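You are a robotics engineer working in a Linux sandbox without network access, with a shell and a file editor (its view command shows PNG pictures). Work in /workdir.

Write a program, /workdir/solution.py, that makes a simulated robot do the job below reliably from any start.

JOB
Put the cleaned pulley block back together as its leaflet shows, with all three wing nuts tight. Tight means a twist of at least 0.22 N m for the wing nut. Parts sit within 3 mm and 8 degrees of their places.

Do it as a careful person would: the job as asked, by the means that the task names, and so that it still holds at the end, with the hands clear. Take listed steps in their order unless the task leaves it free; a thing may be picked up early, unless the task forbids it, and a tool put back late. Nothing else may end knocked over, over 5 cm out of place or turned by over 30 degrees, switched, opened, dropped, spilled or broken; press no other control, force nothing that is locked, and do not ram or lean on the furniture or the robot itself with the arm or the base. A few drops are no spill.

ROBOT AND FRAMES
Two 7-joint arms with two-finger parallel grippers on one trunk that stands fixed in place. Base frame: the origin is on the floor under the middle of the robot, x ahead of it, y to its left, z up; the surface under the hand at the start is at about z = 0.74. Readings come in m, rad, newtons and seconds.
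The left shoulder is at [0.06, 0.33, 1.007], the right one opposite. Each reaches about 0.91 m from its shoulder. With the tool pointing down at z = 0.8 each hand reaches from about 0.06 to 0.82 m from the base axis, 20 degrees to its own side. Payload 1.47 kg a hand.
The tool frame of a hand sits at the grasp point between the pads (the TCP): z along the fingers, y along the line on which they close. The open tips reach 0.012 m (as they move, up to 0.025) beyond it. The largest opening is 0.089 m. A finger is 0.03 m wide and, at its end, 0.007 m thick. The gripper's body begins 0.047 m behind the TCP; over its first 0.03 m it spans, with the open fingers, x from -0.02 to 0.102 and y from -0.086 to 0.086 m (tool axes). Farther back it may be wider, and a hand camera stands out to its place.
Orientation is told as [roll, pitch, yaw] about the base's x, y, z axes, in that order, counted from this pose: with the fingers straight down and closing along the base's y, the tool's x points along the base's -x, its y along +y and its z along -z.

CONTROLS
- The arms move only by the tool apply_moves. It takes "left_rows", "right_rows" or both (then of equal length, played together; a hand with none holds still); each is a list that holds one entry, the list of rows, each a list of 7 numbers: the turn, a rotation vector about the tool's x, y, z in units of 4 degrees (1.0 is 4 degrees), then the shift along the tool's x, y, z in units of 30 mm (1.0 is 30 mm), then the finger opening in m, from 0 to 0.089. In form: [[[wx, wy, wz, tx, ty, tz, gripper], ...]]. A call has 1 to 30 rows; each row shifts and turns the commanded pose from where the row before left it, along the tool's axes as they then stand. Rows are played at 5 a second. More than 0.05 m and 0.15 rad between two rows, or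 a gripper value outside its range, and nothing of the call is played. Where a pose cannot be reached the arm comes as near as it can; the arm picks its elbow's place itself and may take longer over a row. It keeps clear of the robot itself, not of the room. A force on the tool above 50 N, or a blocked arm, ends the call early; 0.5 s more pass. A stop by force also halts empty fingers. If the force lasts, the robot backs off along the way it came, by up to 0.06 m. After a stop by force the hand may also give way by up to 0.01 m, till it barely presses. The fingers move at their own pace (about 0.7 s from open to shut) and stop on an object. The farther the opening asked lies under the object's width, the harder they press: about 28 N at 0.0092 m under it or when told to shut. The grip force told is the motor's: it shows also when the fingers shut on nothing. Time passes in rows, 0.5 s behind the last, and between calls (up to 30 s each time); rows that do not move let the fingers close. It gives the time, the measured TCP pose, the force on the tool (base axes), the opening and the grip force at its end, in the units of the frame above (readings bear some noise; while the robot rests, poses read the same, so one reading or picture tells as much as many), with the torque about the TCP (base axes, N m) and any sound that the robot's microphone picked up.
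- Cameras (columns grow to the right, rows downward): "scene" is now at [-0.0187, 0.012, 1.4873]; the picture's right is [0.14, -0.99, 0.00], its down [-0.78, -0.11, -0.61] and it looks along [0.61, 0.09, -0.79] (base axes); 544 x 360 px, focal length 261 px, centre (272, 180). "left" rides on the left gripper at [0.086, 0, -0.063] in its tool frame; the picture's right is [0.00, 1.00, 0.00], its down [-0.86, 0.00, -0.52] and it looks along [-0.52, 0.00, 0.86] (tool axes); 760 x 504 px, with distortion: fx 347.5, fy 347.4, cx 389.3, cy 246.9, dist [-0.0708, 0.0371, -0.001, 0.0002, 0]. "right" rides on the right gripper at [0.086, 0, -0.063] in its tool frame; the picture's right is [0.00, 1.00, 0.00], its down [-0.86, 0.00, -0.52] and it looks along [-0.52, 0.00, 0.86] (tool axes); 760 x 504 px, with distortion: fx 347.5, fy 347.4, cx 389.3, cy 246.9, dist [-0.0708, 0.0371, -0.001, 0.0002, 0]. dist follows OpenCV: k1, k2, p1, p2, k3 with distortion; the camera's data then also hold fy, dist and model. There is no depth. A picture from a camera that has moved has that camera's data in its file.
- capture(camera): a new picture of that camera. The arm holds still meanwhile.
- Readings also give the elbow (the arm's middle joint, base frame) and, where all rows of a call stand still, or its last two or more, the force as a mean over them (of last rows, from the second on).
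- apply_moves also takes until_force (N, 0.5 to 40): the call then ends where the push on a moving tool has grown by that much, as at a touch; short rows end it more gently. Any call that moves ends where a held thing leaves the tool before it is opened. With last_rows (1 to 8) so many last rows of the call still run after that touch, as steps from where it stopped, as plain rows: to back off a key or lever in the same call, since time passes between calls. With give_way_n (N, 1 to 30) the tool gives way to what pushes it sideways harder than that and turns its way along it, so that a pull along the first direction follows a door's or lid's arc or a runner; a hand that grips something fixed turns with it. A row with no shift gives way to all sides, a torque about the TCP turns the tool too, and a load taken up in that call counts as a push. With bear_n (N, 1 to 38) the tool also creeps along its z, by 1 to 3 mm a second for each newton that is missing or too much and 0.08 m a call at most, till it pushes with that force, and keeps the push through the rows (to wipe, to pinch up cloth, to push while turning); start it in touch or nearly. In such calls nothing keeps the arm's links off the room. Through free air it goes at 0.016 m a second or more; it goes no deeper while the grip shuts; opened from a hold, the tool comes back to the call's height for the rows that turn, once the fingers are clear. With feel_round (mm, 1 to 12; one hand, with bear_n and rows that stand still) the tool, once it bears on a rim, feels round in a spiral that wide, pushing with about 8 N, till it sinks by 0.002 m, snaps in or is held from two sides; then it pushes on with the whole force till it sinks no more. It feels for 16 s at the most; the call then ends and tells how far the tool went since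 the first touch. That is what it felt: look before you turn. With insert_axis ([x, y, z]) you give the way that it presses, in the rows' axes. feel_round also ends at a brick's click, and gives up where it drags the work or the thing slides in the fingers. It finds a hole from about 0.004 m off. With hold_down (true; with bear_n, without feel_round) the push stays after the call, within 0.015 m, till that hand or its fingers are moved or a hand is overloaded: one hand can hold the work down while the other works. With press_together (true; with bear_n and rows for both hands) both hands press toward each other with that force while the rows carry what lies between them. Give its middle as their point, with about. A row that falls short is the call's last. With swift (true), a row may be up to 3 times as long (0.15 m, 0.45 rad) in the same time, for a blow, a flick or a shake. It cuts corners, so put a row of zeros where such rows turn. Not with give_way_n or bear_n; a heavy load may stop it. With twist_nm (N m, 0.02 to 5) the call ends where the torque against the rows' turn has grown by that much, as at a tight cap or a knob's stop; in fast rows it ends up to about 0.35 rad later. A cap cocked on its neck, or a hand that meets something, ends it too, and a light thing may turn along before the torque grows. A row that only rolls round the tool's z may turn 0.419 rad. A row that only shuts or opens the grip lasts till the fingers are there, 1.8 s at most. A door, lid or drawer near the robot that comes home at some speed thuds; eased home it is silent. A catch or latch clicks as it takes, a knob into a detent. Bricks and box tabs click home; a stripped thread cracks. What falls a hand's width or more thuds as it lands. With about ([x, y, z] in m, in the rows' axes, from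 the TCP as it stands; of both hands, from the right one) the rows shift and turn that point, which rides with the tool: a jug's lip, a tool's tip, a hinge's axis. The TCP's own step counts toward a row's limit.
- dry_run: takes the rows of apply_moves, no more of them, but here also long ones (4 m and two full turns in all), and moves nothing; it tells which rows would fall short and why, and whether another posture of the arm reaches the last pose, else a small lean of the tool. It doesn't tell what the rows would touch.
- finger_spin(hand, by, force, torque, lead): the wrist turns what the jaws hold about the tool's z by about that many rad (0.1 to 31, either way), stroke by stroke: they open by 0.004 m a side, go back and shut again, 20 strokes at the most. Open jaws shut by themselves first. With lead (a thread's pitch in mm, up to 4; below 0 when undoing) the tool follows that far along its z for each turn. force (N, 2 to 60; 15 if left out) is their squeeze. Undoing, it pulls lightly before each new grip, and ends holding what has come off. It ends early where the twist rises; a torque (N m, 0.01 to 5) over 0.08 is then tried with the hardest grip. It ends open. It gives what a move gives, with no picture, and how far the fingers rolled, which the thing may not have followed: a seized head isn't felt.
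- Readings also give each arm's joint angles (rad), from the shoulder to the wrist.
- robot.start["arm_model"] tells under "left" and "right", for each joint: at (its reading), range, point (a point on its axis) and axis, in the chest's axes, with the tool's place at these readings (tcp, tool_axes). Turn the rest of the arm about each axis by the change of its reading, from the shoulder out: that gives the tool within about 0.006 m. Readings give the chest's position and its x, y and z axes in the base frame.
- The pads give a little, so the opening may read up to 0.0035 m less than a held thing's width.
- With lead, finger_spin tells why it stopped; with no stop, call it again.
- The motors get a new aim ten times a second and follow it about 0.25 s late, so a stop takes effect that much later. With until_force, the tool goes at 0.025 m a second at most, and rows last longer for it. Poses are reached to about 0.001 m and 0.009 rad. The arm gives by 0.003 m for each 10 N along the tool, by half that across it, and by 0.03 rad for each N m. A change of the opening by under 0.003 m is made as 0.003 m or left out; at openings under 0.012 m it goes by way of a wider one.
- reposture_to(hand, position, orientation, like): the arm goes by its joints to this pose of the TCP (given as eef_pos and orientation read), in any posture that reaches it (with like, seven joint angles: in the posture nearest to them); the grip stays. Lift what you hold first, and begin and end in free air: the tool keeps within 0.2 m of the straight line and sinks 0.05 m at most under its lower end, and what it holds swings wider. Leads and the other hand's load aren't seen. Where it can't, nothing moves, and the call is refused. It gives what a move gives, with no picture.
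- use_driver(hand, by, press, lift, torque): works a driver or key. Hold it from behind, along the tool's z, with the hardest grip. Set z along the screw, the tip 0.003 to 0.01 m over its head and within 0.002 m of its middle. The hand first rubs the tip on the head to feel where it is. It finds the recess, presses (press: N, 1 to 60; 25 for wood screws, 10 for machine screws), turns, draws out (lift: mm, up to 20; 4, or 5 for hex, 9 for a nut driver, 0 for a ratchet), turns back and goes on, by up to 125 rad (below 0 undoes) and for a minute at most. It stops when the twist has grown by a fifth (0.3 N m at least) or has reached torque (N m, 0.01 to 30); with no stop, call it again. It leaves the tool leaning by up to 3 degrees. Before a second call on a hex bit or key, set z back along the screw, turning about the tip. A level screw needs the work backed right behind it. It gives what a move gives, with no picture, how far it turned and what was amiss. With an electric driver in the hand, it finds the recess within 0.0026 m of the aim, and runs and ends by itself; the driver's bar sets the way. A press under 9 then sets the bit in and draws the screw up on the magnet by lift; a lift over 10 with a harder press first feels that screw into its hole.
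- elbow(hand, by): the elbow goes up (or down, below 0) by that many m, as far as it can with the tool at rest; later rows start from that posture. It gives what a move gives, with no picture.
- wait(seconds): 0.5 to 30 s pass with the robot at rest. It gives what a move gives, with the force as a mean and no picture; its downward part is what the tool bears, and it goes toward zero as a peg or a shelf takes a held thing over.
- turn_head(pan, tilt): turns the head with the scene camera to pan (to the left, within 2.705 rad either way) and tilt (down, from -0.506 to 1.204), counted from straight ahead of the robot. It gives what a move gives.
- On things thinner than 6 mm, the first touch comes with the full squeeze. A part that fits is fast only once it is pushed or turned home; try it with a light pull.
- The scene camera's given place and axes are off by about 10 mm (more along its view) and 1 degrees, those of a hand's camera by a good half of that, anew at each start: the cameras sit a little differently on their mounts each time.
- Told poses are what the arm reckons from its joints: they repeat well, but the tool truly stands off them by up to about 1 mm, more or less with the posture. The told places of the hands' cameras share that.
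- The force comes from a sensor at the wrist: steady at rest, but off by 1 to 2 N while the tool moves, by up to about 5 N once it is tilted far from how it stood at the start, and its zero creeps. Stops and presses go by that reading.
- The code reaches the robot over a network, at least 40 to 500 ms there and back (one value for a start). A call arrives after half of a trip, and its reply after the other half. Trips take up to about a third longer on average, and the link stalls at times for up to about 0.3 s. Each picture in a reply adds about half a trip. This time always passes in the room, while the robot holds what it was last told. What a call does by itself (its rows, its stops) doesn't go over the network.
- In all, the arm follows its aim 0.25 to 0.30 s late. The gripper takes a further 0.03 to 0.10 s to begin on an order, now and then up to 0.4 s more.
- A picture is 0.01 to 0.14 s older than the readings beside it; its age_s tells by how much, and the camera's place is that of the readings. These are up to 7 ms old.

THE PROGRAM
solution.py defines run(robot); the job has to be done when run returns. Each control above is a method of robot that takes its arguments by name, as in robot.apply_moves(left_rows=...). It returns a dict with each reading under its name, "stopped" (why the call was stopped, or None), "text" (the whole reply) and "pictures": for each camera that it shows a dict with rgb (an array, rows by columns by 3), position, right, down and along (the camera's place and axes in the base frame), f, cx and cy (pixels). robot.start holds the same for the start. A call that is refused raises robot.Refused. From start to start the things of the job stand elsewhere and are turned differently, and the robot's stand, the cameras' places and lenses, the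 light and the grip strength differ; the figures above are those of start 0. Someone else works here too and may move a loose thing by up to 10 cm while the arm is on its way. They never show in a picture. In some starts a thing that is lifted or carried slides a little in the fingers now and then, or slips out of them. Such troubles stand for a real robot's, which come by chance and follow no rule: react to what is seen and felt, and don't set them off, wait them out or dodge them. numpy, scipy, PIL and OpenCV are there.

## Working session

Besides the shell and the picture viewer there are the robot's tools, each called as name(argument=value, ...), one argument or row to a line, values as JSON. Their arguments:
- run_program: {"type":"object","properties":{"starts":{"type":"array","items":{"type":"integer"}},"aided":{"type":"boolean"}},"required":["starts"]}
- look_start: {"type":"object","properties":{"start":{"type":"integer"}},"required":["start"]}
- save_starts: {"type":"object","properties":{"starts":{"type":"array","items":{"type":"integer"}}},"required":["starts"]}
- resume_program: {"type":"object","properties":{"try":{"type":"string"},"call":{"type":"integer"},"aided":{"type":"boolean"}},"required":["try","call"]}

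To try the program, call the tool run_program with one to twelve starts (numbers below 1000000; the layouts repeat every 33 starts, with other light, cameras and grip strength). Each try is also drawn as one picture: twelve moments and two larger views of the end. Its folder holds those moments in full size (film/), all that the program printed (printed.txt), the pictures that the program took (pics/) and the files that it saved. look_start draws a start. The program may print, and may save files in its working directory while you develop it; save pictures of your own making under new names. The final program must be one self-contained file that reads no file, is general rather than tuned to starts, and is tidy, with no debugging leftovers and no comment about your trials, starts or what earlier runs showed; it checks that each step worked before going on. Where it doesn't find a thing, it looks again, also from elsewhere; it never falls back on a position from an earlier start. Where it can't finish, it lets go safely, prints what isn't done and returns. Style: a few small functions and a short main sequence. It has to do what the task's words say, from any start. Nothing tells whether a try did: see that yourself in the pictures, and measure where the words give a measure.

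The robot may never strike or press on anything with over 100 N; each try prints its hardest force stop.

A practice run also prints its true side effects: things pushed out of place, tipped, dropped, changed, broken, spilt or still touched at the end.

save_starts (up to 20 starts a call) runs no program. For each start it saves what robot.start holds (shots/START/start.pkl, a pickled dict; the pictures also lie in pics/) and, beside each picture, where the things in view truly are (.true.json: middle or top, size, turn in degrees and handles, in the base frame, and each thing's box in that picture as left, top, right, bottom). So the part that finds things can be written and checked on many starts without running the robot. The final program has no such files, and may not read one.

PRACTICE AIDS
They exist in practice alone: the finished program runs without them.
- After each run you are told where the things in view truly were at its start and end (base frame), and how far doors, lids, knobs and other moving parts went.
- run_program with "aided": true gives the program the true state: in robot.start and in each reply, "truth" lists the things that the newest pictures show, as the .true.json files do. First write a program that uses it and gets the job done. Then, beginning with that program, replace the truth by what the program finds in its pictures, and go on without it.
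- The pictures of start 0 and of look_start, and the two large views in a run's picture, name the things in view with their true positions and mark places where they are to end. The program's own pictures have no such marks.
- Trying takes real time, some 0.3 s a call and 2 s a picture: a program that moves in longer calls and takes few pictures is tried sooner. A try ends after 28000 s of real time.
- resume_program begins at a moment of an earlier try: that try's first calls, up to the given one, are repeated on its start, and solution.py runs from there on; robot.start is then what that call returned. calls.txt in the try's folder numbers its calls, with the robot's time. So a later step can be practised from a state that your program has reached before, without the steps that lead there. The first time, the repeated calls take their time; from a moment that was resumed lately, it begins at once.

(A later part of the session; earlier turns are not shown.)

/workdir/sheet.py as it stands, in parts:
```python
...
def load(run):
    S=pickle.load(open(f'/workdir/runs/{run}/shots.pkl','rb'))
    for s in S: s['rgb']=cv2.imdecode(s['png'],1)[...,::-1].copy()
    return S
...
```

```bash
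cd /workdir && cat src/c_arm.py src/d_bench.py
```

```text
# ---------------------------------------------------------------- the arms

DOWNWARD = np.diag([-1.0, 1.0, -1.0])
CAMERA = np.array([0.086, 0.0, -0.063])
CAMERA_AXES = np.array([[0, 1, 0], [-0.8557, 0, -0.5174], [-0.5174, 0, 0.8557]])
WIDE_OPEN = 0.088
FINGER_HALF_WIDTH = 0.011
TRAVEL_HEIGHT = 0.86
GIVE_PER_NEWTON = 0.45 * MM


def tool_axes(pose):
    return Rotation.from_euler("yz", [pose[4], pose[3]]).as_matrix() @ DOWNWARD


def on_tool(points, pose):
    return points @ tool_axes(pose).T + pose[:3]


def tip_depth(opening):
    """How far the fingertips reach beyond the TCP; they swing on an arc."""
    return np.sqrt(0.0595 ** 2 - (opening / 2 - 0.0078) ** 2) - 0.034


def eased(start, goal, step=0.045):
    """Poses along a straight way, one a row, that start and end slowly."""
    change = goal - start
    size = max(np.linalg.norm(change[:3]) / step, np.abs(change[3:]).sum() / 0.135)
    shares = np.r_[0.3, 0.7, np.ones(max(int(size), 1) - 1), 0.7, 0.3]
    return start + np.outer(np.cumsum(shares) / shares.sum(), change)


class Arm:
    """An arm with its gripper and camera.

    Its pose is (x, y, z, yaw, lean) of the TCP; a lean turns the tool about the line on which the
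    jaws close and lifts the camera. Yaw is not wrapped, as the wrist can't turn all the way round.
    """

    def __init__(self, robot, side):
        self.robot, self.side = robot, side
        self.sign = 1 if side == "left" else -1
        self.shoulder = np.array(robot.start["chest position"]) + [0.06, 0.33 * self.sign, 0]
        self.mount, self.bias, self.opening = np.zeros(6), np.zeros(3), WIDE_OPEN
        self.hold = None
        self.read(robot.start)
        self.adopt_reading()

    def read(self, reply):
        self.axes = Rotation.from_euler("xyz", reply[f"{self.side}_orientation"]).as_matrix()
        self.axes = self.axes @ DOWNWARD
        self.place = reply[f"{self.side}_eef_pos"] + self.bias
        self.width = reply[f"{self.side}_grip_width"]
        self.squeeze = reply[f"{self.side}_grip_force"]
        self.force = np.array(reply[f"{self.side}_force"])
        self.moment = np.array(reply[f"{self.side}_moment"])
        self.joints = np.array(reply[f"{self.side}_joint angles"])
        self.stopped = reply.get("stopped")

    def measured(self):
        _, lean, yaw = Rotation.from_matrix(self.axes @ DOWNWARD).as_euler("xyz")
        return self.within_turn(np.r_[self.place, yaw, lean])

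    def adopt_reading(self):
        self.pose, self.aim_axes = self.measured(), self.axes

    def facing(self, pose):
        """The yaw at which the wrist is in the middle of its range."""
        return np.arctan2(*(pose[:2] - self.shoulder[:2])[::-1]) + self.sign * np.pi

    def within_turn(self, pose):
        return np.r_[pose[:3], self.facing(pose) + wrap(pose[3] - self.facing(pose)), pose[4]]

    def handiest(self, poses):
        """Of these poses, the one that turns the wrist least."""
        return min(map(self.within_turn, poses), key=lambda pose: abs(pose[3] - self.facing(pose)))

    def reaches(self, pose):
        along = tool_axes(pose)[:, 2]
        flange = pose[:3] - 0.2467 * along - self.shoulder
        depth = flange @ along
        stretch = np.hypot(np.sqrt(flange @ flange - depth ** 2) - 0.076, depth)
        return 0.24 < stretch < 0.643 and abs(pose[3] - self.facing(pose)) < np.radians(164)

    def above(self, pose):
        """The pose at travel height, drawn in as far as the arm's reach demands."""
        high = raised(pose, max(TRAVEL_HEIGHT - pose[2], 0))
        inward = np.r_[heading(self.facing(pose)), 0, 0]
        drawn = (high + inward * by for by in np.arange(0, 0.06, 0.005))
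        return next(filter(self.reaches, drawn), high)

    def rows(self, poses):
        rows, place, axes = [], self.pose[:3], self.aim_axes
        for pose in poses:
            turn = Rotation.from_matrix(axes.T @ tool_axes(pose)).as_rotvec() / np.radians(4)
            rows.append(np.r_[turn, axes.T @ (pose[:3] - place) / 0.03, self.opening].tolist())
            place, axes = pose[:3], tool_axes(pose)
        return rows

    def play(self, poses, **options):
        """Goes through poses, one a row, and keeps track of the pose that the arm aims at."""
        for part in np.split(poses, range(30, len(poses), 30)):
            way = np.vstack([self.pose, part])
            self.read(self.robot.apply_moves(**{f"{self.side}_rows": [self.rows(part)]}, **options))
            self.pose = way[-1]
            if self.stopped:
                way = np.linspace(way[:-1], way[1:], 100).reshape(-1, 5)
                off = (way - self.measured()) * [1, 1, 1, 0.05, 0.05]
                self.pose = way[np.argmin(np.linalg.norm(off, axis=1))]
            self.aim_axes = tool_axes(self.pose)
            askew = Rotation.from_matrix(self.axes @ self.aim_axes.T).as_rotvec()
            off = self.place - self.pose[:3]
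            if np.linalg.norm(askew) > 0.03 or np.linalg.norm(off) > 0.004:
                self.adopt_reading()
            elif not self.stopped and np.array_equal(part[-1], poses[-1]):
                self.pose = self.pose + 0.3 * np.r_[off, 0, 0]
                self.aim_axes = Rotation.from_rotvec(0.3 * askew).as_matrix() @ self.aim_axes
            if self.stopped:
                return

    def follow(self, poses):
        """Goes through poses in free air and makes sure of the last."""
        self.play(poses)
        if not self.stopped and np.linalg.norm(self.place - poses[-1][:3]) > 2 * MM:
            self.play(np.linspace(self.pose, poses[-1], 4)[1:])
        if self.stopped or np.linalg.norm(self.place - poses[-1][:3]) > 4 * MM:
            raise Trouble(f"the {self.side} arm has not got where it was sent")

    def move(self, *goals):
        self.follow(np.vstack([eased(a, b) for a, b in zip((self.pose, *goals), goals)
                               if b is goals[-1] or not np.allclose(a, b)] + [goals[-1]]))

    def lift_elbow(self):
        """Brings the elbow back over the line from shoulder to wrist, if it has wandered off."""
        if abs(self.joints[2]) > 1.0:
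            self.move(raised(self.pose, max(0.95 - self.pose[2], 0)))
            facing = self.facing(self.pose)
            like = [np.pi - self.sign * facing, self.joints[1], 0, self.joints[3], 0,
                    self.joints[5], self.sign * (self.pose[3] - facing)]
            try:
                self.read(self.robot.reposture_to(
                    hand=self.side, position=self.pose[:3].tolist(), like=like,
                    orientation=[0, self.pose[4], wrap(self.pose[3])]))
            except self.robot.Refused:
                return
            self.adopt_reading()

    def feel(self, goal, force, speed=0.015):
        """Moves slowly toward goal; tells whether the tool has touched something on the way."""
        count = int(np.linalg.norm(goal[:3] - self.pose[:3]) / (0.2 * speed)) + 1
        self.play(np.linspace(self.pose, goal, count + 1)[1:], until_force=force)
        return bool(self.stopped)

    def feel_round(self, force):
        """Bears down and feels round for the hole that the held part has missed."""
        self.play(np.array([self.pose] * 5), bear_n=force, feel_round=3,
                  insert_axis=(-self.axes[2]).tolist())
        self.ease_off()

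    def twist(self, yaw, sink=0.0, step=0.4, **options):
        """Turns the upright tool to yaw; tells whether something has stopped it."""
        goal = np.r_[raised(self.pose[:3], -sink), yaw, 0]
        self.play(np.linspace(self.pose, goal, int(abs(yaw - self.pose[3]) / step) + 2)[1:], **options)
        return bool(self.stopped)

    def ease_off(self):
        """Stops bearing down."""
        relaxed = raised(self.pose, max(self.force[2], 0) * GIVE_PER_NEWTON)
        self.play(np.linspace(self.pose, relaxed, 4)[1:])
        self.adopt_reading()

    def grip(self, opening):
        self.opening = float(np.clip(opening, 0, WIDE_OPEN))
        self.play(np.array([self.pose] * 2))

    def holds(self):
        return self.hold is not None and abs(self.width - self.hold.width) < 3.5 * MM

    def view(self, picture=None, slack=2 * MM):
        """A picture of the hand's camera, with the fingers masked."""
        picture = picture or self.robot.capture(camera=self.side)["pictures"][self.side]
        view = View(picture, self.mount)
        error = view.told_eye - view.told_axes @ CAMERA_AXES @ CAMERA - self.place
        self.bias, self.place = self.bias + 0.3 * error, self.place + 0.3 * error
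        inner, tip = self.width / 2 - slack, tip_depth(self.width) + slack
        for side in (1, -1):
            finger = [(x, side * y, z) for x in (-0.014 - slack, 0.014 + slack) for y, z in (
                (inner, tip), (inner + 0.008 + 2 * slack, tip), (inner, -0.05),
                (inner + 0.045, -0.04))]
            view.hide(on_tool(np.array(finger), self.measured()))
        return view


# ---------------------------------------------------------------- the bench

CELL = 2 * MM
RACK_PITCH = 55 * MM
XS, YS = np.arange(0.14, 1.0, CELL), np.arange(-0.6, 0.8, CELL)
GRID = level_grid(XS, YS, TABLE + 0.01)
COLOURS = ("red", "yellow", "grey", "black")
BODY = np.array([(x, side * y, z) for side in (1, 0, -1) for x, y, z in (
    (0.02, 0.04, 0.025), (-0.02, 0.04, 0.025), (0.02, 0.075, -0.05), (-0.02, 0.075, -0.05),
    (0.07, 0.05, -0.05), (0.11, 0.03, -0.05), (0.11, 0.03, -0.09), (-0.05, 0.03, -0.1),
    (0.06, 0.06, -0.2), (-0.06, 0.06, -0.2))])


def cells(points):
    return np.round((points[..., :2] - [XS[0], YS[0]]) / CELL).astype(np.int32)


def gap_at(gaps, points):
    column, row = np.moveaxis(cells(points).clip(0, [len(XS) - 1, len(YS) - 1]), -1, 0)
    return gaps[row, column]


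def disc(radius):
    return cv2.getStructuringElement(cv2.MORPH_ELLIPSE, (2 * round(radius / CELL) + 1,) * 2)


def footprint(thing, margin):
    mask = np.zeros((len(YS), len(XS)), np.uint8)
    for xy, _ in thing.kind.outlines:
        cv2.fillConvexPoly(mask, cells(placed(np.pad(xy, ((0, 0), (0, 1))), thing.pose)), 1)
    return cv2.dilate(mask, disc(margin)) > 0


def recognise(view):
    """The parts that show well in a view."""
    clear, *layers = view.sample(GRID, "clear", *COLOURS)
    steep = np.linalg.norm(GRID[..., :2] - view.eye[:2], axis=2) < 1.25 * (view.eye[2] - TABLE)
    masks, things = (np.array(layers) > 0.55) & (clear > 0.99), []
    for colour, mask in zip(COLOURS, masks.astype(np.uint8)):
        mask = cv2.morphologyEx(mask, cv2.MORPH_CLOSE, np.ones((3, 3)))
        count, labels, stats, centres = cv2.connectedComponentsWithStats(mask)
        for i in range(1, count):
            column, row = np.round(centres[i]).astype(int)
            area = stats[i, cv2.CC_STAT_AREA] * CELL ** 2
            kinds = [k for k in KINDS if k.colour == colour and 0.4 < area / k.area < 3]
            if not kinds or not steep[row, column]:
                continue
            blob = (labels == i).astype(np.uint8)
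            around = cv2.dilate(blob, disc(6 * MM)) > cv2.dilate(blob, disc(2 * MM))
            if masks[:3].any(0)[around].mean() > 0.45 or clear[around].mean() < 0.8:
                continue
            fits = [match(view, k, np.r_[view.slide(GRID[row, column], k.lies_at + k.top)[:2],
                                         k.lies_at, 0], max(0.008, 0.6 * k.radius)) for k in kinds]
            fits = [fit for fit in fits if fit.score > fit.kind.sure and plausible(view, fit)]
            things += sorted(fits, key=lambda thing: thing.score)[-1:]
    return things


class Bench:
    """What is known of the table: loose parts, emptied racks, the block, and where it is bare."""

    def __init__(self):
        self.things, self.racks, self.stack = [], [], []
        self.block, self.peg_yaw = None, 0.0
        self.bare = np.zeros((len(YS), len(XS)), bool)
        self.tall_gaps = np.zeros(self.bare.shape)

    def place_of(self, kind, pin, level):
        """The pose that a part has on the block."""
        spot = placed(np.array([pin * PIN_PITCH, 0, level * MM]), self.block)
        return np.r_[spot, self.block[3] + np.pi * (kind is MIDDLE)]

    def stacked(self):
        return [Thing(step[0], self.place_of(*step)) for step in self.stack]

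    def has(self, kind):
        return any(step[0] is kind for step in self.stack)

    def headroom(self):
        """The height over the table at which a part passes over the block."""
        return 0.082 if self.has(NUT) else 0.072

    def chart(self, view):
        """Adds the bare wood that a view shows; whatever large patch is left counts as tall."""
        clear, *colours = view.sample(GRID, "clear", *COLOURS)
        wood = (clear > 0.99) & (np.max(colours, axis=0) < 0.45)
        self.bare |= cv2.morphologyEx(wood.astype(np.uint8), cv2.MORPH_OPEN, disc(4 * MM)) > 0
        tall = cv2.morphologyEx((~self.bare).astype(np.uint8), cv2.MORPH_OPEN, disc(0.04)) > 0
        self.tall_gaps = distance_transform_edt(~(tall & (XS > 0.4))) * CELL

    def note(self, view):
        """Takes in a view; of several sightings at one place the best and steepest counts."""
        view = view.without(self.stacked())
        self.chart(view)
        for thing in recognise(view):
            thing.score -= 0.2 * apart(thing.pose, view.eye)
            if all(thing.score > rival.score for rival in self.near(thing)):
                self.enter(thing)
        washers = [thing.pose for thing in self.things if thing.kind is WASHER]
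        for a, b in combinations(washers, 2):
            if abs(apart(a, b) - RACK_PITCH) < 5 * MM:
                self.peg_yaw = np.arctan2(*(a - b)[1::-1]) + np.pi / 2

    def loose(self, kind):
        return [thing for thing in self.things if thing.kind.upright is kind]

    def unexplained(self, view):
        """The view with all masked that is known or was on the table before."""
        return view.without(self.things + self.racks + self.stacked(), GRID[self.gaps(TABLE) == 0])

    def near(self, thing):
        return [other for other in self.things if apart(other.pose, thing.pose) < 0.015]

    def enter(self, thing):
        self.things = [other for other in self.things if other not in self.near(thing)] + [thing]

    def forget(self, thing):
        self.things = [other for other in self.things if other is not thing]

    def remove(self, thing):
        self.forget(thing)
        self.bare |= footprint(thing, 8 * MM)
        if thing.pose[2] == thing.kind.lies_at > TABLE:
            self.racks.append(Thing(thing.kind, raised(thing.pose, -thing.kind.top)))

    def clears(self, pose):
        """Whether a hand at pose keeps off the block and the leaflets, which lean back."""
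        points = on_tool(BODY, pose)
        low = points[(BODY[:, 2] < 0) & (points[:, 2] < TABLE + 0.07)]
        if self.stack and any(apart(point, self.place_of(PINS, pin, 0)) < 0.055
                              for point in low for pin in (-1, 0, 1)):
            return False
        points[:, 0] -= 0.4 * (points[:, 2] - TABLE)
        return ((gap_at(self.tall_gaps, points) > 0.004) | (points[:, 2] > TABLE + 0.29)).all()

    def gaps(self, floor, ignored=None):
        """The distance of each cell from whatever is unknown or stands higher than floor."""
        known, free = self.things + self.racks + self.stacked(), self.bare.copy()
        for thing in known:
            free |= footprint(thing, 0.014)
        for thing in known:
            if thing is not ignored and thing.pose[2] + thing.kind.top > floor:
                free &= ~footprint(thing, 0)
        return distance_transform_edt(free) * CELL

    def free_spots(self, points, yaws, near):
        """Poses near a place, first those at which points have the most bare table around them."""
        gaps, span = self.gaps(TABLE), np.arange(-0.14, 0.141, 0.01)
        spots = [np.array([near[0] + x, near[1] + y, TABLE, yaw]) for x, y, yaw in product(span, span, yaws)]
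        return sorted(spots, key=lambda spot: 0.05 * apart(spot, near)
                      - min(gap_at(gaps, placed(points, spot)).min(), 0.06))
```

```bash
cd /workdir && cat src/e_job.py
```

```text
# ---------------------------------------------------------------- the job

LOOK_HEIGHT = 0.21
CARRY_HEIGHT = 0.034
LEANS = np.radians([0, 15, 25, 35, 45, 55, -20])
RIGHTING_LEAN = np.radians(62)
WORK_SITE = np.array([0.44, 0.0])
JUST_HANDLED = 3.0
SURVEY_XS, SURVEY_YS = (0.46, 0.64), {"left": (-0.04, 0.13, 0.3), "right": (0.04, -0.13)}
SEARCH_SPOTS = list(product(np.arange(0.32, 0.85, 0.16), np.arange(-0.28, 0.6, 0.16)))
HOOK_PIN, MIDDLE_PIN, TIE_PIN = 1, 0, -1
COVER_LEVEL = 45
LEAFLET = [  # part, its pin, height of its underside over the table in mm
    (COLLAR, HOOK_PIN, 5), (SPACER, TIE_PIN, 5), (BUSH, MIDDLE_PIN, 5), (SHEAVE, MIDDLE_PIN, 5),
    (HOOK, HOOK_PIN, 17), (MIDDLE, MIDDLE_PIN, 23),
    (COLLAR, HOOK_PIN, 33), (SPACER, TIE_PIN, 27), (BUSH, MIDDLE_PIN, 27), (SHEAVE, MIDDLE_PIN, 27),
    (COVER, MIDDLE_PIN, COVER_LEVEL),
    (WASHER, HOOK_PIN, 50), (WASHER, MIDDLE_PIN, 50), (WASHER, TIE_PIN, 50)]
NUT_LEVEL = 52
THREAD_LEFT = 6.5 * MM
LEAD_PER_RADIAN = 1.25 * MM / (2 * np.pi)
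WING_GRIP = 11.5 * MM
WING_ROOM = 0.042
SEATED_TORQUE = 0.12
TIGHT_TORQUE = 0.32


@dataclass
class Hold:
    """How a part sits in a hand: its pose as seen from the upright hand, and the hand's lean."""
    kind: Kind
    offset: np.ndarray
    lean: float
    width: float

    @classmethod
    def planned(cls, thing, turn, lean):
        kind = thing.kind
        contact = np.array([-np.sign(lean) * kind.corner, 0, tip_depth(kind.width)])
        contact = on_tool(contact, np.r_[0, 0, 0, 0, lean])
        rise = max(kind.tips, TABLE + 0.3 * MM - thing.pose[2])
        rise += (FINGER_HALF_WIDTH - kind.corner) * abs(np.sin(lean))
        offset = np.r_[contact - turn_z(turn) @ [kind.grip_at, 0, rise], turn]
        return cls(kind, offset, lean, kind.width)

    def can_right(self):
        """Whether leaning the hand back would stand a fallen part up."""
        return self.kind.fallen and self.lean <= 0 and abs(wrap(self.offset[3], self.kind.symmetry)) < 0.1

    def righted(self):
        upright, tipping = self.kind.upright, Rotation.from_euler("y", RIGHTING_LEAN - self.lean)
        middle = tipping.apply(raised(self.offset[:3], 0.75 * self.kind.top))
        return Hold(upright, np.r_[raised(middle, -0.7 * upright.top), np.pi / 2], RIGHTING_LEAN, self.width)

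    def hand(self, pose):
        yaw = pose[3] - self.offset[3]
        return np.r_[pose[:3] - turn_z(yaw) @ self.offset[:3], yaw, self.lean]

    def part(self, hand):
        return np.r_[placed(self.offset[:3], hand), hand[3] + self.offset[3]]

    def settle(self, hand, pose):
        """Takes note of where the part really is; the jaws centre it between them."""
        along, _, up = turn_z(-hand[3]) @ (pose[:3] - hand[:3])
        self.offset = np.r_[along, 0, up, pose[3] - hand[3]]


@dataclass
class Nut:
    """A nut on its pin: the yaw of its wings on the block, its height over its seat, its twist."""
    wings: float
    height: float
    twist: float = 0.0


class Job:
    def __init__(self, robot):
        self.arms = [Arm(robot, "left"), Arm(robot, "right")]
        self.bench = Bench()
        self.sighted_by, self.may_be_on, self.nuts = None, False, {}
        for arm in self.arms:
            self.bench.chart(arm.view(robot.start["pictures"][arm.side], slack=8 * MM))

    # getting about

    def allows(self, arm, pose):
        return arm.reaches(pose) and self.bench.clears(pose)

    def park(self, arm):
        goal = np.array([0.42, 0.44 * arm.sign, 1.02, arm.sign * np.pi / 2, 0])
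        if np.abs(arm.pose - goal).max() > 0.01:
            self.travel(arm, goal, alone=False)

    def travel(self, arm, goal, alone=True):
        """Takes a hand up, over and down to goal, with the other hand out of its way."""
        if alone:
            self.park(self.arms[arm is self.arms[0]])
        if not arm.hold:
            arm.lift_elbow()
        route = [arm.above(arm.pose), arm.above(goal)]
        if not all(self.allows(arm, pose) for pose in np.linspace(*route, 20)[1:-1]):
            middle = np.mean(route, axis=0)[:3].clip(max=[0.45, 0.35, 2])
            route[1:1] = [np.r_[middle, pose[3:]] for pose in route]
        arm.move(*route, goal)

    def carry(self, arm, goal):
        """Takes the held part to goal just above the loose parts, and higher only over the block."""
        hold, gaps = arm.hold, self.bench.gaps(TABLE + 0.025)
        low = hold.hand(np.r_[0, 0, TABLE + CARRY_HEIGHT, 0])[2]
        way = eased(arm.pose, goal, 0.03)
        reach = max(hold.kind.radius, 0.04) + 0.015 + 0.15 * abs(np.sin(goal[4]))
        heights = np.where(gap_at(gaps, way) < reach, low + self.bench.headroom() - CARRY_HEIGHT, low)
        run = np.linalg.norm(way[:, None, :2] - way[:, :2], axis=2)
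        way[:, 2] = np.max(heights - np.maximum(run - 0.02, 0), axis=1)
        start = np.r_[arm.pose[:2], way[0, 2], arm.pose[3:]]
        arm.follow(np.vstack([eased(arm.pose, start), way, eased(way[-1], goal)]))

    # looking

    def outlook(self, arm, point, yaw, height=LOOK_HEIGHT):
        """A pose from which a point of the table is seen as nearly from above as can be, or None."""
        inward = heading(arm.facing(point))
        for back, turn, lean in product((0, 0.03, 0.06, 0.1, 0.15), np.radians(
                [0, 30, -30, 60, -60, 90, -90, 135, -135, 180]), np.radians([20, 35, 50, 0])):
            eye = np.r_[point[:2], TABLE + height] + back * inward
            axes = tool_axes(np.r_[eye, yaw + turn, lean])
            pose = arm.within_turn(np.r_[eye - axes @ CAMERA, yaw + turn, lean])
            right, down, along = CAMERA_AXES @ axes.T @ (np.r_[point[:2], TABLE] - eye)
            if -0.4 < down / along < 0.12 and abs(right / along) < 0.7 and self.allows(arm, pose):
                return pose

    def look(self, arm, point, yaw, height=LOOK_HEIGHT):
        pose, arm.opening = self.outlook(arm, point, yaw, height), WIDE_OPEN
        if pose is None:
            raise Trouble("found no pose to look from")
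        self.travel(arm, pose)
        return arm.view()

    def survey(self):
        """Looks the table over, each hand from its own side."""
        for arm in self.arms:
            for i, y in enumerate(SURVEY_YS[arm.side]):
                for x in SURVEY_XS[::(-1) ** i]:
                    pose = np.array([x, y + arm.sign * CAMERA[0], 0.98, arm.sign * np.pi / 2, 0])
                    pose = arm.within_turn(pose)
                    if self.allows(arm, pose):
                        self.travel(arm, pose)
                        self.bench.note(arm.view(slack=8 * MM))
        LOG("survey", [(t.kind.name, *mm(t.pose)[:2].round().tolist(), round(float(t.score), 2)) for t in self.bench.things])

    def search(self, kind, near, reach):
        """Looks for a missing part, from the nearest places outward; tells whether it is found."""
        bench = self.bench
        count = len(bench.loose(kind))
        for spot in sorted([near[:2], *SEARCH_SPOTS], key=lambda spot: apart(spot, near)):
            spot = np.r_[spot, TABLE]
            arm = min(self.arms, key=lambda arm: apart(spot, arm.shoulder) + 0.3 * apart(spot, arm.pose))
            pose = self.outlook(arm, spot, arm.facing(spot))
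            if apart(spot, near) > reach or pose is None:
                continue
            view = self.look(arm, spot, pose[3])
            if stray := locate(bench.unexplained(view), kind, spot, 0.11):
                bench.enter(Thing(stray.kind, stray.pose, JUST_HANDLED))
            bench.note(view)
            LOG("search", kind.name, mm(spot), stray and mm(stray.pose), len(bench.loose(kind)) - count)
            if len(bench.loose(kind)) > count:
                return True
        return False

    def calibrate(self, arm, pose):
        """Works out the camera's mounting error from views of the cheek plate all round."""
        views, poses = [], []
        for i, turn in enumerate(np.radians([-140, -100, -60, -20, 20, 60, 100, 140]) * arm.sign):
            yaw = arm.facing(pose) + turn
            aside = heading(yaw + np.pi / 2) * (0, 0.06, 0, -0.06)[i % 4]
            views.append(self.look(arm, pose[:3] + aside, yaw, (0.2, 0.28)[i % 2]))
            rough = match(views[-1], CHEEK, pose, 0.03, 0.2)
            poses.append(refine(views[-1], CHEEK, rough.pose, 3, (8, 5, 2.5)).pose)
        arm.mount, pose = solve_mount(views, poses)
        LOG("mount", arm.side, arm.mount * 1e3, mm(pose))
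        return pose

    def inspect(self, thing):
        """Has the hand that would take a thing look at it closely; searches if it isn't there."""
        kind, pose, bench = thing.kind, thing.pose, self.bench
        arm, hold = self.plan_grasp(thing, self.arms)
        if bench.stack and self.sighted_by is not arm:
            self.see_block(arm)
        bench.forget(thing)
        view = self.look(arm, middle_of(kind, pose), hold.hand(pose)[3] if hold else arm.facing(pose))
        seen = locate(view.without(bench.stacked()), kind.upright, pose)
        if seen:
            bench.note(view)
            bench.enter(seen)
            return arm, seen
        self.search(kind.upright, pose, 0.22)

    def find(self, kind):
        """A loose part of this kind, and the arm that has just seen it."""
        for _ in range(6):
            if not self.bench.loose(kind) and not self.search(kind, WORK_SITE, np.inf):
                break
            if found := self.inspect(max(self.bench.loose(kind), key=lambda thing: thing.score)):
                return found
        raise Trouble(f"no {kind.name} is to be seen")

    def see_block(self, arm):
        """Finds the block anew, as this hand's camera has it; returns the view."""
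        bench = self.bench
        mark, level = (CHEEK, COVER_LEVEL * MM) if bench.has(COVER) else (PINS, 0)
        for aside in (0, 0.04, -0.04, 0):
            yaw = arm.handiest([np.r_[bench.block + [0, 0, 0, turn], 0] for turn in (0, np.pi)])[3]
            view = self.look(arm, bench.block[:3] + aside * heading(yaw + np.pi / 2), yaw)
            rough = match(view, mark, raised(bench.block, level), 0.012, 0.2)
            if rough.score < 0.55:
                rough = match(view, mark, raised(bench.block, level), 0.12)
            seen = refine(view, mark, rough.pose, 2, (4, 2.5))
            pins = refine(view, PINS, raised(seen.pose, -level), 2, (2.5, 2))
            LOG("block", arm.side, mm(pins.pose - bench.block), round(rough.score, 2), round(seen.score, 2), round(pins.score, 2))
            if rough.score > 0.55 and pins.score > 0.45:
                moved, bench.block = apart(pins.pose, bench.block), pins.pose
                if moved < 0.015:
                    self.sighted_by = arm
                    return view
        raise Trouble("the block is not to be seen")

    # picking up and putting down

    def plan_grasp(self, thing, arms):
        """The arm and the hold that take a thing with the least lean and room for the fingers.

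        If there is no such hold, it is None and the arm is the nearest.
        """
        kind, gaps, plans = thing.kind, self.bench.gaps(thing.pose[2] + 2 * MM, thing), []
        turns = np.radians([0, 180] if kind.symmetry and not kind.fallen else np.arange(0, 360, 15))
        if kind is WASHER and thing.pose[2] > TABLE:
            turns = thing.pose[3] - self.bench.peg_yaw + np.radians([0, 180, 12, -12, 168, 192])
        reach = kind.width / 2 + 0.013
        fingers = np.array([(x, y * s, 0.02) for x in (-0.014, 0, 0.014)
                            for y in (reach - 0.007, reach) for s in (1, -1)])
        for arm, turn, lean in product(arms, turns, LEANS[:3] if kind is COVER else LEANS):
            hold = Hold.planned(thing, turn, lean)
            hand = arm.within_turn(hold.hand(thing.pose))
            if self.allows(arm, hand) and self.allows(arm, raised(hand, 0.035)):
                room = gap_at(gaps, on_tool(fingers, hand)).min()
                cost = lean - 2 if hold.can_right() and room > 2 * MM else abs(lean) + (lean != 0)
                cost += (50 * max(0.012 - room, 0) + apart(hand, arm.shoulder)
                         + 0.03 * abs(hand[3] - arm.facing(hand)))
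                plans.append((cost, arm, hold))
        plans += [(10 + apart(thing.pose, arm.shoulder), arm, None) for arm in arms]
        return min(plans, key=lambda plan: plan[0])[1:]

    def pick(self, arm, thing, hold):
        kind, hand = thing.kind, arm.within_turn(hold.hand(thing.pose))
        arm.opening = kind.width + (0.03 if kind is CHEEK else 0.012)
        self.travel(arm, raised(hand, 0.045 if kind is CHEEK else 0.03))
        still = match(arm.view(), kind, thing.pose, (arm.opening - kind.width) / 3, 0.05)
        LOG("hover", kind.name, kind.fallen, arm.side, np.degrees(hold.lean), np.degrees(hold.offset[3]), round(still.score, 2), mm(still.pose - thing.pose))
        if still.score < 0.35 and not kind.fallen:
            raise Trouble(f"the {kind.name} has been moved")
        flat = thing.pose[2] + kind.tips <= TABLE
        if arm.feel(raised(hand, -3 * MM * flat), 6, 0.012 if flat else 0.024):
            LOG("touch", mm(arm.measured() - hand))
            if arm.place[2] > hand[2] + 4 * MM:
                raise Trouble(f"the fingers have met something over the {kind.name}")
            arm.move(raised(arm.pose, tip_depth(kind.width) - tip_depth(arm.width) + 0.5 * MM))
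        arm.grip(0)
        hold.settle(arm.measured(), thing.pose)
        if kind.fallen and not hold.can_right():
            hold.width = max(arm.width, 0.01)
        arm.hold = hold
        self.bench.remove(thing)
        LOG("gripped", arm.width, mm(arm.measured() - hand))
        if not arm.holds():
            raise Trouble(f"the jaws have not closed on the {kind.name}")

    def release(self, arm):
        arm.grip(arm.width + 0.008)
        arm.hold = None
        arm.move(arm.above(arm.pose))

    def put_down(self, arm, poses):
        """Sets the held part down at the one of these poses that suits the wrist best."""
        hold = arm.hold
        hand = arm.handiest([hold.hand(pose) for pose in poses])
        bring = self.carry if abs(hand[4] - arm.pose[4]) < 0.1 else self.travel
        bring(arm, raised(hand, 0.02))
        arm.feel(raised(hand, -6 * MM), 4)
        pose = hold.part(arm.measured())
        LOG("put down", hold.kind.name, arm.stopped is not None, mm(pose))
        self.bench.enter(Thing(hold.kind, np.r_[pose[:2], TABLE, pose[3]], JUST_HANDLED))
        self.release(arm)

    def set_aside(self, arm):
        """Puts the held part down on a clear spot where an upright hand reaches it."""
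        hold = arm.hold
        near = np.r_[0.45 + 0.1 * np.sin(hold.lean), np.clip(arm.place[1], -0.15, 0.3)]
        rim = np.pad(hold.kind.edges[::4, :2], ((0, 0), (0, 1)))
        for spot in self.bench.free_spots(rim, [arm.facing(near) + hold.offset[3]], near):
            hand = arm.within_turn(hold.hand(spot))
            if self.allows(arm, hand) and arm.reaches(np.r_[spot[:2], TRAVEL_HEIGHT, hand[3], 0]):
                return self.put_down(arm, [spot])
        raise Trouble(f"there is no room for the {hold.kind.name}")

    def draw_nearer(self, arm, thing):
        """Hooks the fingertips behind a cover plate that is out of reach and draws it in."""
        if thing.kind is not COVER:
            raise Trouble(f"no hand reaches the {thing.kind.name}")
        arm.opening = 0.02
        yaw = arm.handiest([np.r_[thing.pose + [0, 0, 0, s * np.pi / 2], 0] for s in (1, -1)])[3]
        behind = raised(thing.pose[:3], 1.5 * MM) - heading(yaw) * (COVER.width / 2 + 0.01)
        corner = np.array([-FINGER_HALF_WIDTH, 0, tip_depth(arm.opening)])
        hands = [np.r_[behind - on_tool(corner, np.r_[0, 0, 0, yaw, lean]), yaw, lean]
                 for lean in np.radians([25, 35, 45, 55, 62])]
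        hands = [h for h in hands if self.allows(arm, h) and self.allows(arm, raised(h, 0.02))]
        if not hands:
            raise Trouble("no hand reaches behind the cover plate")
        self.travel(arm, raised(hands[0], 0.02))
        if not arm.feel(hands[0], 4):
            arm.feel(hands[0] + np.r_[0.095 * heading(yaw), 0, 0], 10, 0.024)
            thing.pose = thing.pose + np.r_[arm.place[:2] - hands[0][:2], 0, 0] * 0.93
        LOG("drawn", np.degrees(hands[0][4]), mm(arm.measured() - hands[0]), arm.stopped)
        arm.move(arm.above(arm.pose))

    def take(self, kind):
        """Picks up a part; one that has fallen over is first stood up, a far one brought nearer."""
        for _ in range(6):
            arm, thing = self.find(kind)
            arm, hold = self.plan_grasp(thing, [arm])
            if not hold:
                self.draw_nearer(arm, thing)
                continue
            self.pick(arm, thing, hold)
            if hold.kind is kind and (hold.lean == 0 or kind in (CHEEK, MIDDLE, COVER, WASHER)):
                return arm
            if hold.can_right():
                arm.hold = hold.righted()
            self.set_aside(arm)
        raise Trouble(f"can't get an upright hold of the {kind.name}")

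    def let_go(self):
        """Puts down what a hand still holds, notes where a part was lost, and draws the hands up."""
        for arm in self.arms:
            if arm.holds():
                self.set_aside(arm)
            elif arm.hold:
                pose = arm.hold.part(arm.pose)
                self.bench.things.append(Thing(arm.hold.kind, np.r_[pose[:2], TABLE, pose[3]], JUST_HANDLED))
                self.release(arm)
            elif arm.pose[2] < TRAVEL_HEIGHT - 0.005:
                arm.move(arm.above(arm.pose))

    # putting together

    def set_up_block(self):
        """Brings the cheek plate to a clear place in reach of both hands and calibrates on it."""
        arm, bench = self.take(CHEEK), self.bench
        line = np.outer(np.arange(-0.08, 0.12, 0.02), [1, 0, 0])
        site = bench.free_spots(line, np.radians([0, 90, 180, 270]), WORK_SITE)[0]
        self.put_down(arm, [site, site + [0, 0, 0, np.pi]])
        for arm in (arm, self.arms[arm is self.arms[0]]):
            site = self.calibrate(arm, site)
        bench.block, bench.stack = site, [(CHEEK, MIDDLE_PIN, 0), (PINS, MIDDLE_PIN, 0)]
        bench.things = [thing for thing in bench.things if thing.kind is not CHEEK]

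    def lower_onto(self, arm, kind, pin, level):
        """Lowers the held part down its pin, feeling round if it misses."""
        place, hold = self.bench.place_of(kind, pin, level), arm.hold
        place[3] += 0 if kind.symmetry else hold.offset[3]
        turns = np.arange(0, 2 * np.pi, kind.symmetry or np.pi)
        seat = arm.handiest([hold.hand(place + [0, 0, 0, turn]) for turn in turns])
        if kind is NUT:
            seat[3] = arm.facing(seat) + np.pi / 2
        over = raised(seat, self.bench.headroom() - level * MM)
        self.carry(arm, over)
        self.sighted_by, self.may_be_on = None, True
        slack = {SHEAVE: 16 * MM, NUT: 9 * MM}.get(kind, 4 * MM - min(kind.tips, 0))
        arm.feel(raised(seat, PIN_HEIGHT + 3 * MM - level * MM), 4, 0.02)
        for force in (10, 30 if kind is SHEAVE else 10):
            if arm.place[2] > seat[2] + slack and arm.holds():
                arm.feel(np.r_[arm.pose[:2], seat[2] - 4 * MM, seat[3:]], 4.5, 0.018)
                LOG("seat", kind.name, bool(arm.stopped), mm(arm.measured() - seat), arm.force)
            if arm.place[2] > seat[2] + slack and arm.holds():
                arm.feel_round(force)
                LOG("felt round", mm(arm.measured() - seat), arm.force)
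        if not arm.holds() or not -2.5 * MM < arm.place[2] - seat[2] < slack:
            if arm.feel(np.r_[arm.pose[:2], over[2:]], 8, 0.02) and arm.holds():
                self.release(arm)
            raise Trouble(f"the {kind.name} has not gone down its pin")

    def press_home(self, arm, place):
        """Presses a sheave, which may sit tight on its bush, down; tells whether there is one."""
        arm.opening = 0.03
        top = raised(place, SHEAVE.top + tip_depth(arm.opening))
        hand = arm.handiest([np.r_[top + [0, 0, 0, turn], 0] for turn in (0, np.pi)])
        self.travel(arm, raised(hand, 0.025))
        arm.feel(raised(hand, -5 * MM), 5, 0.02)
        LOG("press", mm(arm.measured() - hand))
        if arm.place[2] > hand[2] + 1 * MM:
            arm.feel(raised(hand, -0.025), 38, 0.01)
            LOG("pressed", mm(arm.measured() - hand))
        rest, self.sighted_by = arm.place[2] - hand[2], None
        arm.move(arm.above(arm.pose))
        if rest > 2.2 * MM:
            raise Trouble("the sheave does not go down on its bush")
        return rest > -3 * MM

    def nearest_arm(self):
        return min(self.arms, key=lambda arm: apart(arm.pose, self.bench.block))

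    def is_on(self, kind, pin, level, least_score):
        arm = self.nearest_arm()
        view = self.see_block(arm)
        place = self.bench.place_of(kind, pin, level)
        if kind is SHEAVE:
            return self.press_home(arm, place)
        if kind is HOOK:
            view = self.look(arm, middle_of(kind, place), arm.pose[3])
        shown = match(view, kind, place, 2 * MM, 0.3)
        LOG("on", kind.name, round(shown.score, 2), mm(shown.pose - place))
        return shown.score > least_score

    def fit(self, kind, pin, level):
        """Puts a part on its pin, unless an earlier attempt has left it there after all."""
        if not (self.may_be_on and self.is_on(kind, pin, level, 0.6)):
            self.may_be_on = False
            arm = self.take(kind)
            self.lower_onto(arm, kind, pin, level)
            self.release(arm)
            if not self.is_on(kind, pin, level, 0.4):
                raise Trouble(f"the {kind.name} is not on its pin")
        self.may_be_on = False
        self.bench.stack.append((kind, pin, level))

    # the nuts

    def start_nut(self, pin):
        """Turns a nut onto its pin till a light pull shows that it holds."""
        arm = self.take(NUT)
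        self.lower_onto(arm, NUT, pin, NUT_LEVEL)
        yaw = arm.pose[3]
        for _ in range(3):
            crossed = arm.twist(yaw - np.pi, bear_n=4, twist_nm=SEATED_TORQUE)
            LOG("started", crossed, mm(arm.measured()), arm.force, arm.moment)
            arm.ease_off()
            held = arm.feel(raised(arm.pose, 4 * MM), 4, 0.006)
            if not arm.holds():
                break
            if held:
                self.bench.stack.append((NUT, pin, NUT_LEVEL))
                self.nuts[pin] = Nut(arm.pose[3] - self.bench.block[3], THREAD_LEFT)
                return self.release(arm)
            arm.twist(yaw, twist_nm=SEATED_TORQUE)
            arm.feel(raised(arm.pose, -7 * MM), 3, 0.008)
        raise Trouble("the wing nut has not caught its thread")

    def tighten(self, arm, zero):
        """Turns a nut on in small steps, pressing the block to the table; returns the last twist."""
        force, twist = 20, 0
        arm.play(np.array([arm.pose] * 4), bear_n=force)
        while twist < TIGHT_TORQUE and arm.pose[3] > arm.facing(arm.pose) - np.radians(150):
            arm.twist(arm.pose[3] - 0.17, step=0.1, bear_n=force)
            force, twist = min(force + 3, 38), arm.moment[2] - zero
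            LOG("twist", round(twist, 2), mm(arm.measured()), arm.force, arm.width)
        arm.ease_off()
        return twist

    def screw_down(self, pin):
        """Runs a nut down by its wings, half a turn at a time, till it is tight."""
        arm, nut, bench = self.nearest_arm(), self.nuts[pin], self.bench
        self.see_block(arm)
        seat = raised(bench.place_of(NUT, pin, NUT_LEVEL)[:3], WING_GRIP + tip_depth(4 * MM))
        facing, arm.opening = arm.facing(seat), WING_ROOM
        yaw = facing + wrap(bench.block[3] + nut.wings - facing, np.pi)
        self.travel(arm, np.r_[raised(seat, nut.height + 0.015), yaw, 0])
        if arm.feel(raised(arm.pose, -0.015), 5, 0.024):
            raise Trouble("the fingers have met something beside the wing nut")
        for _ in range(22):
            start, zero = arm.pose[3], arm.moment[2]
            arm.grip(0)
            if not 2 * MM < arm.width < 6 * MM:
                arm.grip(WING_ROOM)
                nut.wings += np.pi / 3
                raise Trouble("the jaws have not closed on the wings")
            if nut.twist >= SEATED_TORQUE or arm.twist(facing - np.pi / 2, 0.6 * MM, twist_nm=SEATED_TORQUE):
                nut.twist = self.tighten(arm, zero)
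                seat[:2] = arm.place[:2]
            wings = arm.pose[3]
            nut.height = max(nut.height - (start - wings) * LEAD_PER_RADIAN, 0)
            LOG("stroke", round(nut.height * 1e3, 2), arm.width, arm.force, arm.moment)
            arm.grip(WING_ROOM)
            if nut.twist >= TIGHT_TORQUE:
                arm.adopt_reading()
                self.see_block(arm)
            nut.wings = wings - bench.block[3]
            if nut.twist >= TIGHT_TORQUE:
                return
            arm.play(np.linspace(arm.pose, np.r_[raised(seat, nut.height), wings + np.pi, 0], 9)[1:])
        raise Trouble("the wing nut does not get tight")

    def persist(self, step, *details):
        """Does a step, starting over when it doesn't work."""
        for tries_left in reversed(range(8)):
            try:
                self.let_go()
                return step(*details)
            except Trouble as trouble:
                LOG("TROUBLE", trouble)
                if not tries_left:
                    raise
```

```bash
cd /workdir && cat lib.py solution.py lg rng shw.py
```

```text
"""dev loader"""
import glob,pickle,json,time,sys,os
_log=[print]
def LOG(*a): _log[0](*a)
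for _f in sorted(glob.glob('/workdir/src/*.py')): exec(compile(open(_f).read(),_f,'exec'))
np.set_printoptions(precision=2,suppress=True,linewidth=200)
NM={'red pinned cheek plate':CHEEK,'grooved sheave':SHEAVE,'brass bush':BUSH,'tall black spacer':SPACER,'short silver collar':COLLAR,'yellow hook':HOOK,'grey middle plate':MIDDLE,'red cover plate':COVER,'wide washer':WASHER,'wing nut':NUT}
def truth_things(s):
    T={}
    for c in('scene','left','right'):
        for t in json.load(open(f'/workdir/shots/{s}/pics/000_{c}.true.json'))['things']: T[(t['name'],*t['centre'])]=t
    out=[]
    for t in T.values():
        k=NM[t['name']];yaw=np.radians(t['yaw']);p=np.r_[t['centre'][:2],k.lies_at,yaw]
        if k is HOOK: p[:3]+=heading(yaw)*0.0335;p[3]=yaw+np.pi
        if k is MIDDLE: p[:3]-=heading(yaw)*0.0315
        if k is WASHER: p[3]=yaw+np.pi/2
        out.append(Thing(k,p,1))
    return out
class Spy:
    def __init__(s,robot):
        s.robot=robot;s.start=robot.start;s.Refused=robot.Refused;s.n=0;s.f=open('log.txt','w');s.pics=open('pics.pkl','wb');s.np=0;s.last=robot.start;_log[0]=s.say
    def say(s,*a): print(f'[{s.n}]',*a,file=s.f,flush=True)
    def __getattr__(s,name):
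        fn=getattr(s.robot,name)
        def call(**kw):
            s.n+=1;r=fn(**kw)
            if name=='capture':
                p=dict(r['pictures'][kw['camera']]);p['png']=cv2.imencode('.png',p.pop('rgb')[...,::-1])[1];p.update(hand=kw['camera'],n=s.n,read={k:v for k,v in s.last.items() if k not in('pictures','truth')},truth=r.get('truth'))
                pickle.dump(p,s.pics);s.pics.flush();s.say('   pic',s.np);s.np+=1
            elif name!='dry_run':
                s.last=r;h='left' if 'left_rows' in kw or kw.get('hand')=='left' else 'right'
                rows=kw.get(h+'_rows');o={k:v for k,v in kw.items() if 'rows' not in k}
                s.say('   ',name[:5],h[0],len(rows[0]) if rows else '',o or '',r[h+'_eef_pos'],np.degrees(r[h+'_orientation']).round(1).tolist(),'F',r[h+'_force'],'M',r[h+'_moment'],'w',r[h+'_grip_width'],r[h+'_grip_force'],'q',np.round(r[h+'_joint angles'],2).tolist(),'t',r['time_s'],(r["stopped"] or "")[:75],*[f'{k}={v}' for k,v in r.items() if 'sound' in k or 'microph' in k or 'heard' in k])
            return r
        return call
def pics(run):
    out=[];f=open((glob.glob(f'/workdir/runs/{run}/pics.pkl')+glob.glob(f'/workdir/runs/{run}*/pics.pkl'))[0],'rb')
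    while True:
        try: p=pickle.load(f)
        except EOFError: return out
        out.append(p)
def rgb(p):
    if 'rgb' not in p: p['rgb']=cv2.imdecode(p['png'],1)[...,::-1].copy()
    return p['rgb']
def sheet(ims,cols,out='/workdir/v/a.png',scale=1):
    ims=[cv2.resize(i,None,fx=scale,fy=scale,interpolation=cv2.INTER_AREA) for i in ims]
    while len(ims)%cols: ims.append(np.zeros_like(ims[0]))
    cv2.imwrite(out,np.vstack([np.hstack(ims[i:i+cols]) for i in range(0,len(ims),cols)])[...,::-1])
def overlay(im,v,kind,pose,size=300,h=30):
    pts,_=kind.rim(turn_z(-pose[3])@(v.eye-pose[:3]));uv=v.project(placed(pts,pose));c=np.round(uv.mean(0)).astype(int)
    h=int(max(h,np.abs(uv-c).max()+8));sc=size/2/h
    im=cv2.warpAffine(im,np.array([[sc,0,-(c[0]-h)*sc],[0,sc,-(c[1]-h)*sc]]),(size,size),flags=cv2.INTER_CUBIC)
    for q in (uv-c+h)*sc: cv2.circle(im,tuple(np.round(q).astype(int)),1,(0,255,0),-1)
    return im
def mm(p): return np.round(np.r_[p[:3]*1e3,np.degrees(p[3:])],2)
class Fake:
    def __init__(s,start): s.start=start
def mkview(p,mount=np.zeros(6),slack=8*MM):
    rgb(p);a=Arm(Fake(p['read']),p['hand']);a.mount=mount;return a.view(p,slack)

class _P(pickle.Pickler):
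    def persistent_id(s,o):
        if isinstance(o,Kind): return ('fallen' if o.fallen else 'kind',[k for k,v in globals().items() if v is o.upright and k.isupper()][0])
        if isinstance(o,Spy): return ('robot',)
def save_state(job,spy,tag=''):
    import zlib,io
    os.makedirs('st',exist_ok=True);f=io.BytesIO();tg=job.bench.tall_gaps;job.bench.tall_gaps=None;_P(f).dump(job);job.bench.tall_gaps=tg
    open(f'st/{spy.n}.pkl','wb').write(zlib.compress(f.getvalue()));spy.say('STATE',tag,'t',spy.last['time_s'])
def load_state(spy,run,n):
    import zlib,io
    class U(pickle.Unpickler):
        def persistent_load(s,p): return globals()[p[1]] if p[0]=='kind' else FALLEN[globals()[p[1]]] if p[0]=='fallen' else spy
    job=U(io.BytesIO(zlib.decompress(open((glob.glob(f'/workdir/runs/{run}/st/{n}.pkl')+glob.glob(f'/workdir/runs/{run}*/st/{n}.pkl'))[0],'rb').read()))).load()
    B=job.bench;tall=cv2.morphologyEx((~B.bare).astype(np.uint8),cv2.MORPH_OPEN,disc(0.04))>0
    B.tall_gaps=distance_transform_edt(~(tall&(XS>0.4)))*CELL
    if spy: spy.n=n
    job.__dict__.setdefault('may_be_on',False);job.__dict__.setdefault('nuts',{})
    return job

def inject(arm,spy,poses,k):
    """dev: opens the jaws from row k of a way, as a slip would"""
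    poses=poses[:k+3]
    while len(poses)>30:
        n=len(poses)-20;arm.play(poses[:n]);poses=poses[n:];k-=n
    rows=arm.rows(poses)
    for r in rows[k:]: r[6]=min(arm.hold.width+0.012,0.088)
    arm.read(spy.apply_moves(**{arm.side+'_rows':[rows]}));arm.adopt_reading();arm.grip(0)
    LOG('INJECTED',arm.hold.kind.name,mm(arm.pose))
    raise Trouble('injected')
import sys; sys.path.insert(0,'/workdir')
from lib import *
def run(robot):
    spy=Spy(robot);job=Job(spy);B=job.bench
    rng=np.random.default_rng(int(robot.start['left_eef_pos'][0]*1e4))
    job.survey()
    job.persist(job.set_up_block);save_state(job,spy,'block')
    res=[]
    for kind in (NUT,COLLAR,SPACER,BUSH,NUT,WASHER,NUT,COLLAR,MIDDLE,BUSH,NUT,SHEAVE,COVER):
        try:
            arm=job.persist(job.take,kind)
            spot=B.free_spots(np.zeros((1,3)),[0],np.r_[0.5,0.25*arm.sign+0.05 if arm.sign>0 else -0.12])[0]
            z=arm.hold.hand(np.r_[0,0,TABLE+0.072,0])[2]
            d=heading(rng.uniform(0,7));sp=0.03
            goal=arm.pose.copy();goal[:3]=np.r_[spot[:2],z]-d*sp*4;goal[4]=min(goal[4],0.3);goal=arm.within_turn(goal)
            job.travel(arm,goal)
            try: inject(arm,spy,goal+np.outer(np.arange(1,9),np.r_[d*sp,0,0]),3)
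            except Trouble: pass
            n=spy.n;t=spy.last['time_s'];save_state(job,spy,'dropped')
            arm=job.persist(job.take,kind);LOG('RECOVERED',kind.name,spy.last['time_s']-t);res.append(round(spy.last['time_s']-t))
            job.set_aside(arm)
        except Trouble as t:
            LOG('FAILED',t);res.append(kind.name);job.let_go()
    print(res)
    for a in job.arms: job.park(a)
#!/bin/bash
grep -v '^\[[0-9]*\]    ' /workdir/runs/$1*/log.txt
#!/bin/bash
awk -F'[][]' -v a=$2 -v b=$3 '$2>=a && $2<=b' /workdir/runs/$1/log.txt | grep -v -e '   pic' -e "${4:-locate}" | sed -e 's/ M \[[^]]*\]//' -e 's/    apply//' -e 's/stopped in row \([0-9]*\) ([a-z ]*): /STOP\1 /' -e 's/the force on the tool//' | cut -c1-215; echo
from lib import *
ims=[]
for a in sys.argv[1:]:
    run,ns=a.split(':');P={p['n']:p for p in pics(run)}
    for n in ns.split(','):
        n=max(k for k in P if k<=int(n));im=rgb(P[n]).copy();cv2.putText(im,f'{run} {n}',(4,20),0,0.7,(255,0,0),2);ims.append(im)
sheet(ims,min(3,len(ims)) if len(ims)!=4 else 2,scale=0.62 if len(ims)>4 else 0.85)
```

```bash
cd /workdir && ls runs | tail -12 && python -c "
import pickle
s=pickle.load(open('shots/0/start.pkl','rb'))
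for j in s['arm_model']['left']['joints'] if 'joints' in s['arm_model']['left'] else s['arm_model']['left']: print(j)
d=pickle.load(open('drops.pkl','rb'));print(type(d),len(d));print(d[0] if isinstance(d,list) else list(d.items())[0])
" | cut -c1-400; grep -h -B3 -A6 'put down' runs/025_start10/log.txt | grep -v pic | sed -e 's/ M \[[^]]*\]//' -e 's/    apply//' | cut -c1-200 | sed -n 10,50p
```

```text
023_start27
023_start9
024_start1
024_start2
024_start5
024_start6
024_start8
025_start1
025_start10
025_start12
025_start16
025_start2
at
range
point
axis
slides
tcp
tool_axes
<class 'list'> 69
('024_start1', 79, 'wing nut', '0.072', '0.03', 'left', {'name': 'wing nut', 'centre': [0.454, 0.152, 0.747], 'size': [0.034, 0.015, 0.018], 'yaw': 173.0, 'tilt': 90, 'foot_top_z': [0.736, 0.759]}, array([0.46   , 0.08598, 0.74   , 0.     ]))
--
[96] gripped 0.0332 [0.66 0.44 0.08 0.06 0.  ]
[97]  r 29  [0.5228, -0.1085, 0.7751] [0.3, 62.0, -154.0] F [-0.8, 2.1, -3.9] w 0.0332 27.7 q [-0.25, 1.01, 0.72, 2.52, 0.08, -1.29, -0.66] t 231.8 
[98]  r 9 {'until_force': 4} [0.5236, -0.1089, 0.765] [0.3, 62.0, -154.1] F [-1.0, 1.8, -2.9] w 0.0332 27.4 q [-0.24, 1.04, 0.7, 2.5, 0.05, -1.3, -0.66] t 233.7 stopped in row 6 (right hand): the forc
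[98] put down wing nut True [ 538.56 -101.53  749.04  -64.13]
[99]  r 2  [0.5237, -0.1076, 0.7647] [0.3, 62.0, -154.1] F [-0.8, 2.3, -3.6] w 0.0416 0.1 q [-0.24, 1.05, 0.7, 2.5, 0.06, -1.3, -0.66] t 235.1 
[100]  r 6  [0.5229, -0.1092, 0.8595] [0.3, 62.0, -154.1] F [-0.8, 2.2, -3.9] w 0.0416 0.1 q [-0.38, 0.68, 0.92, 2.66, 0.24, -1.11, -0.59] t 237.1 
[101]  r 29  [0.5135, -0.0479, 0.8613] [-0.3, 20.0, 115.6] F [0.1, 0.3, -0.1] w 0.0876 0.2 q [0.37, 1.13, 0.91, 0.99, 2.04, -1.56, -0.87] t 244.2 
[102] locate wing nut True 0.74 0.37 0.21 [ 538.    -98.93  740.   -142.41] True
[102] locate wing nut False 0.74 0.95 0.86 [ 530.25 -105.15  740.    -81.97] True
```

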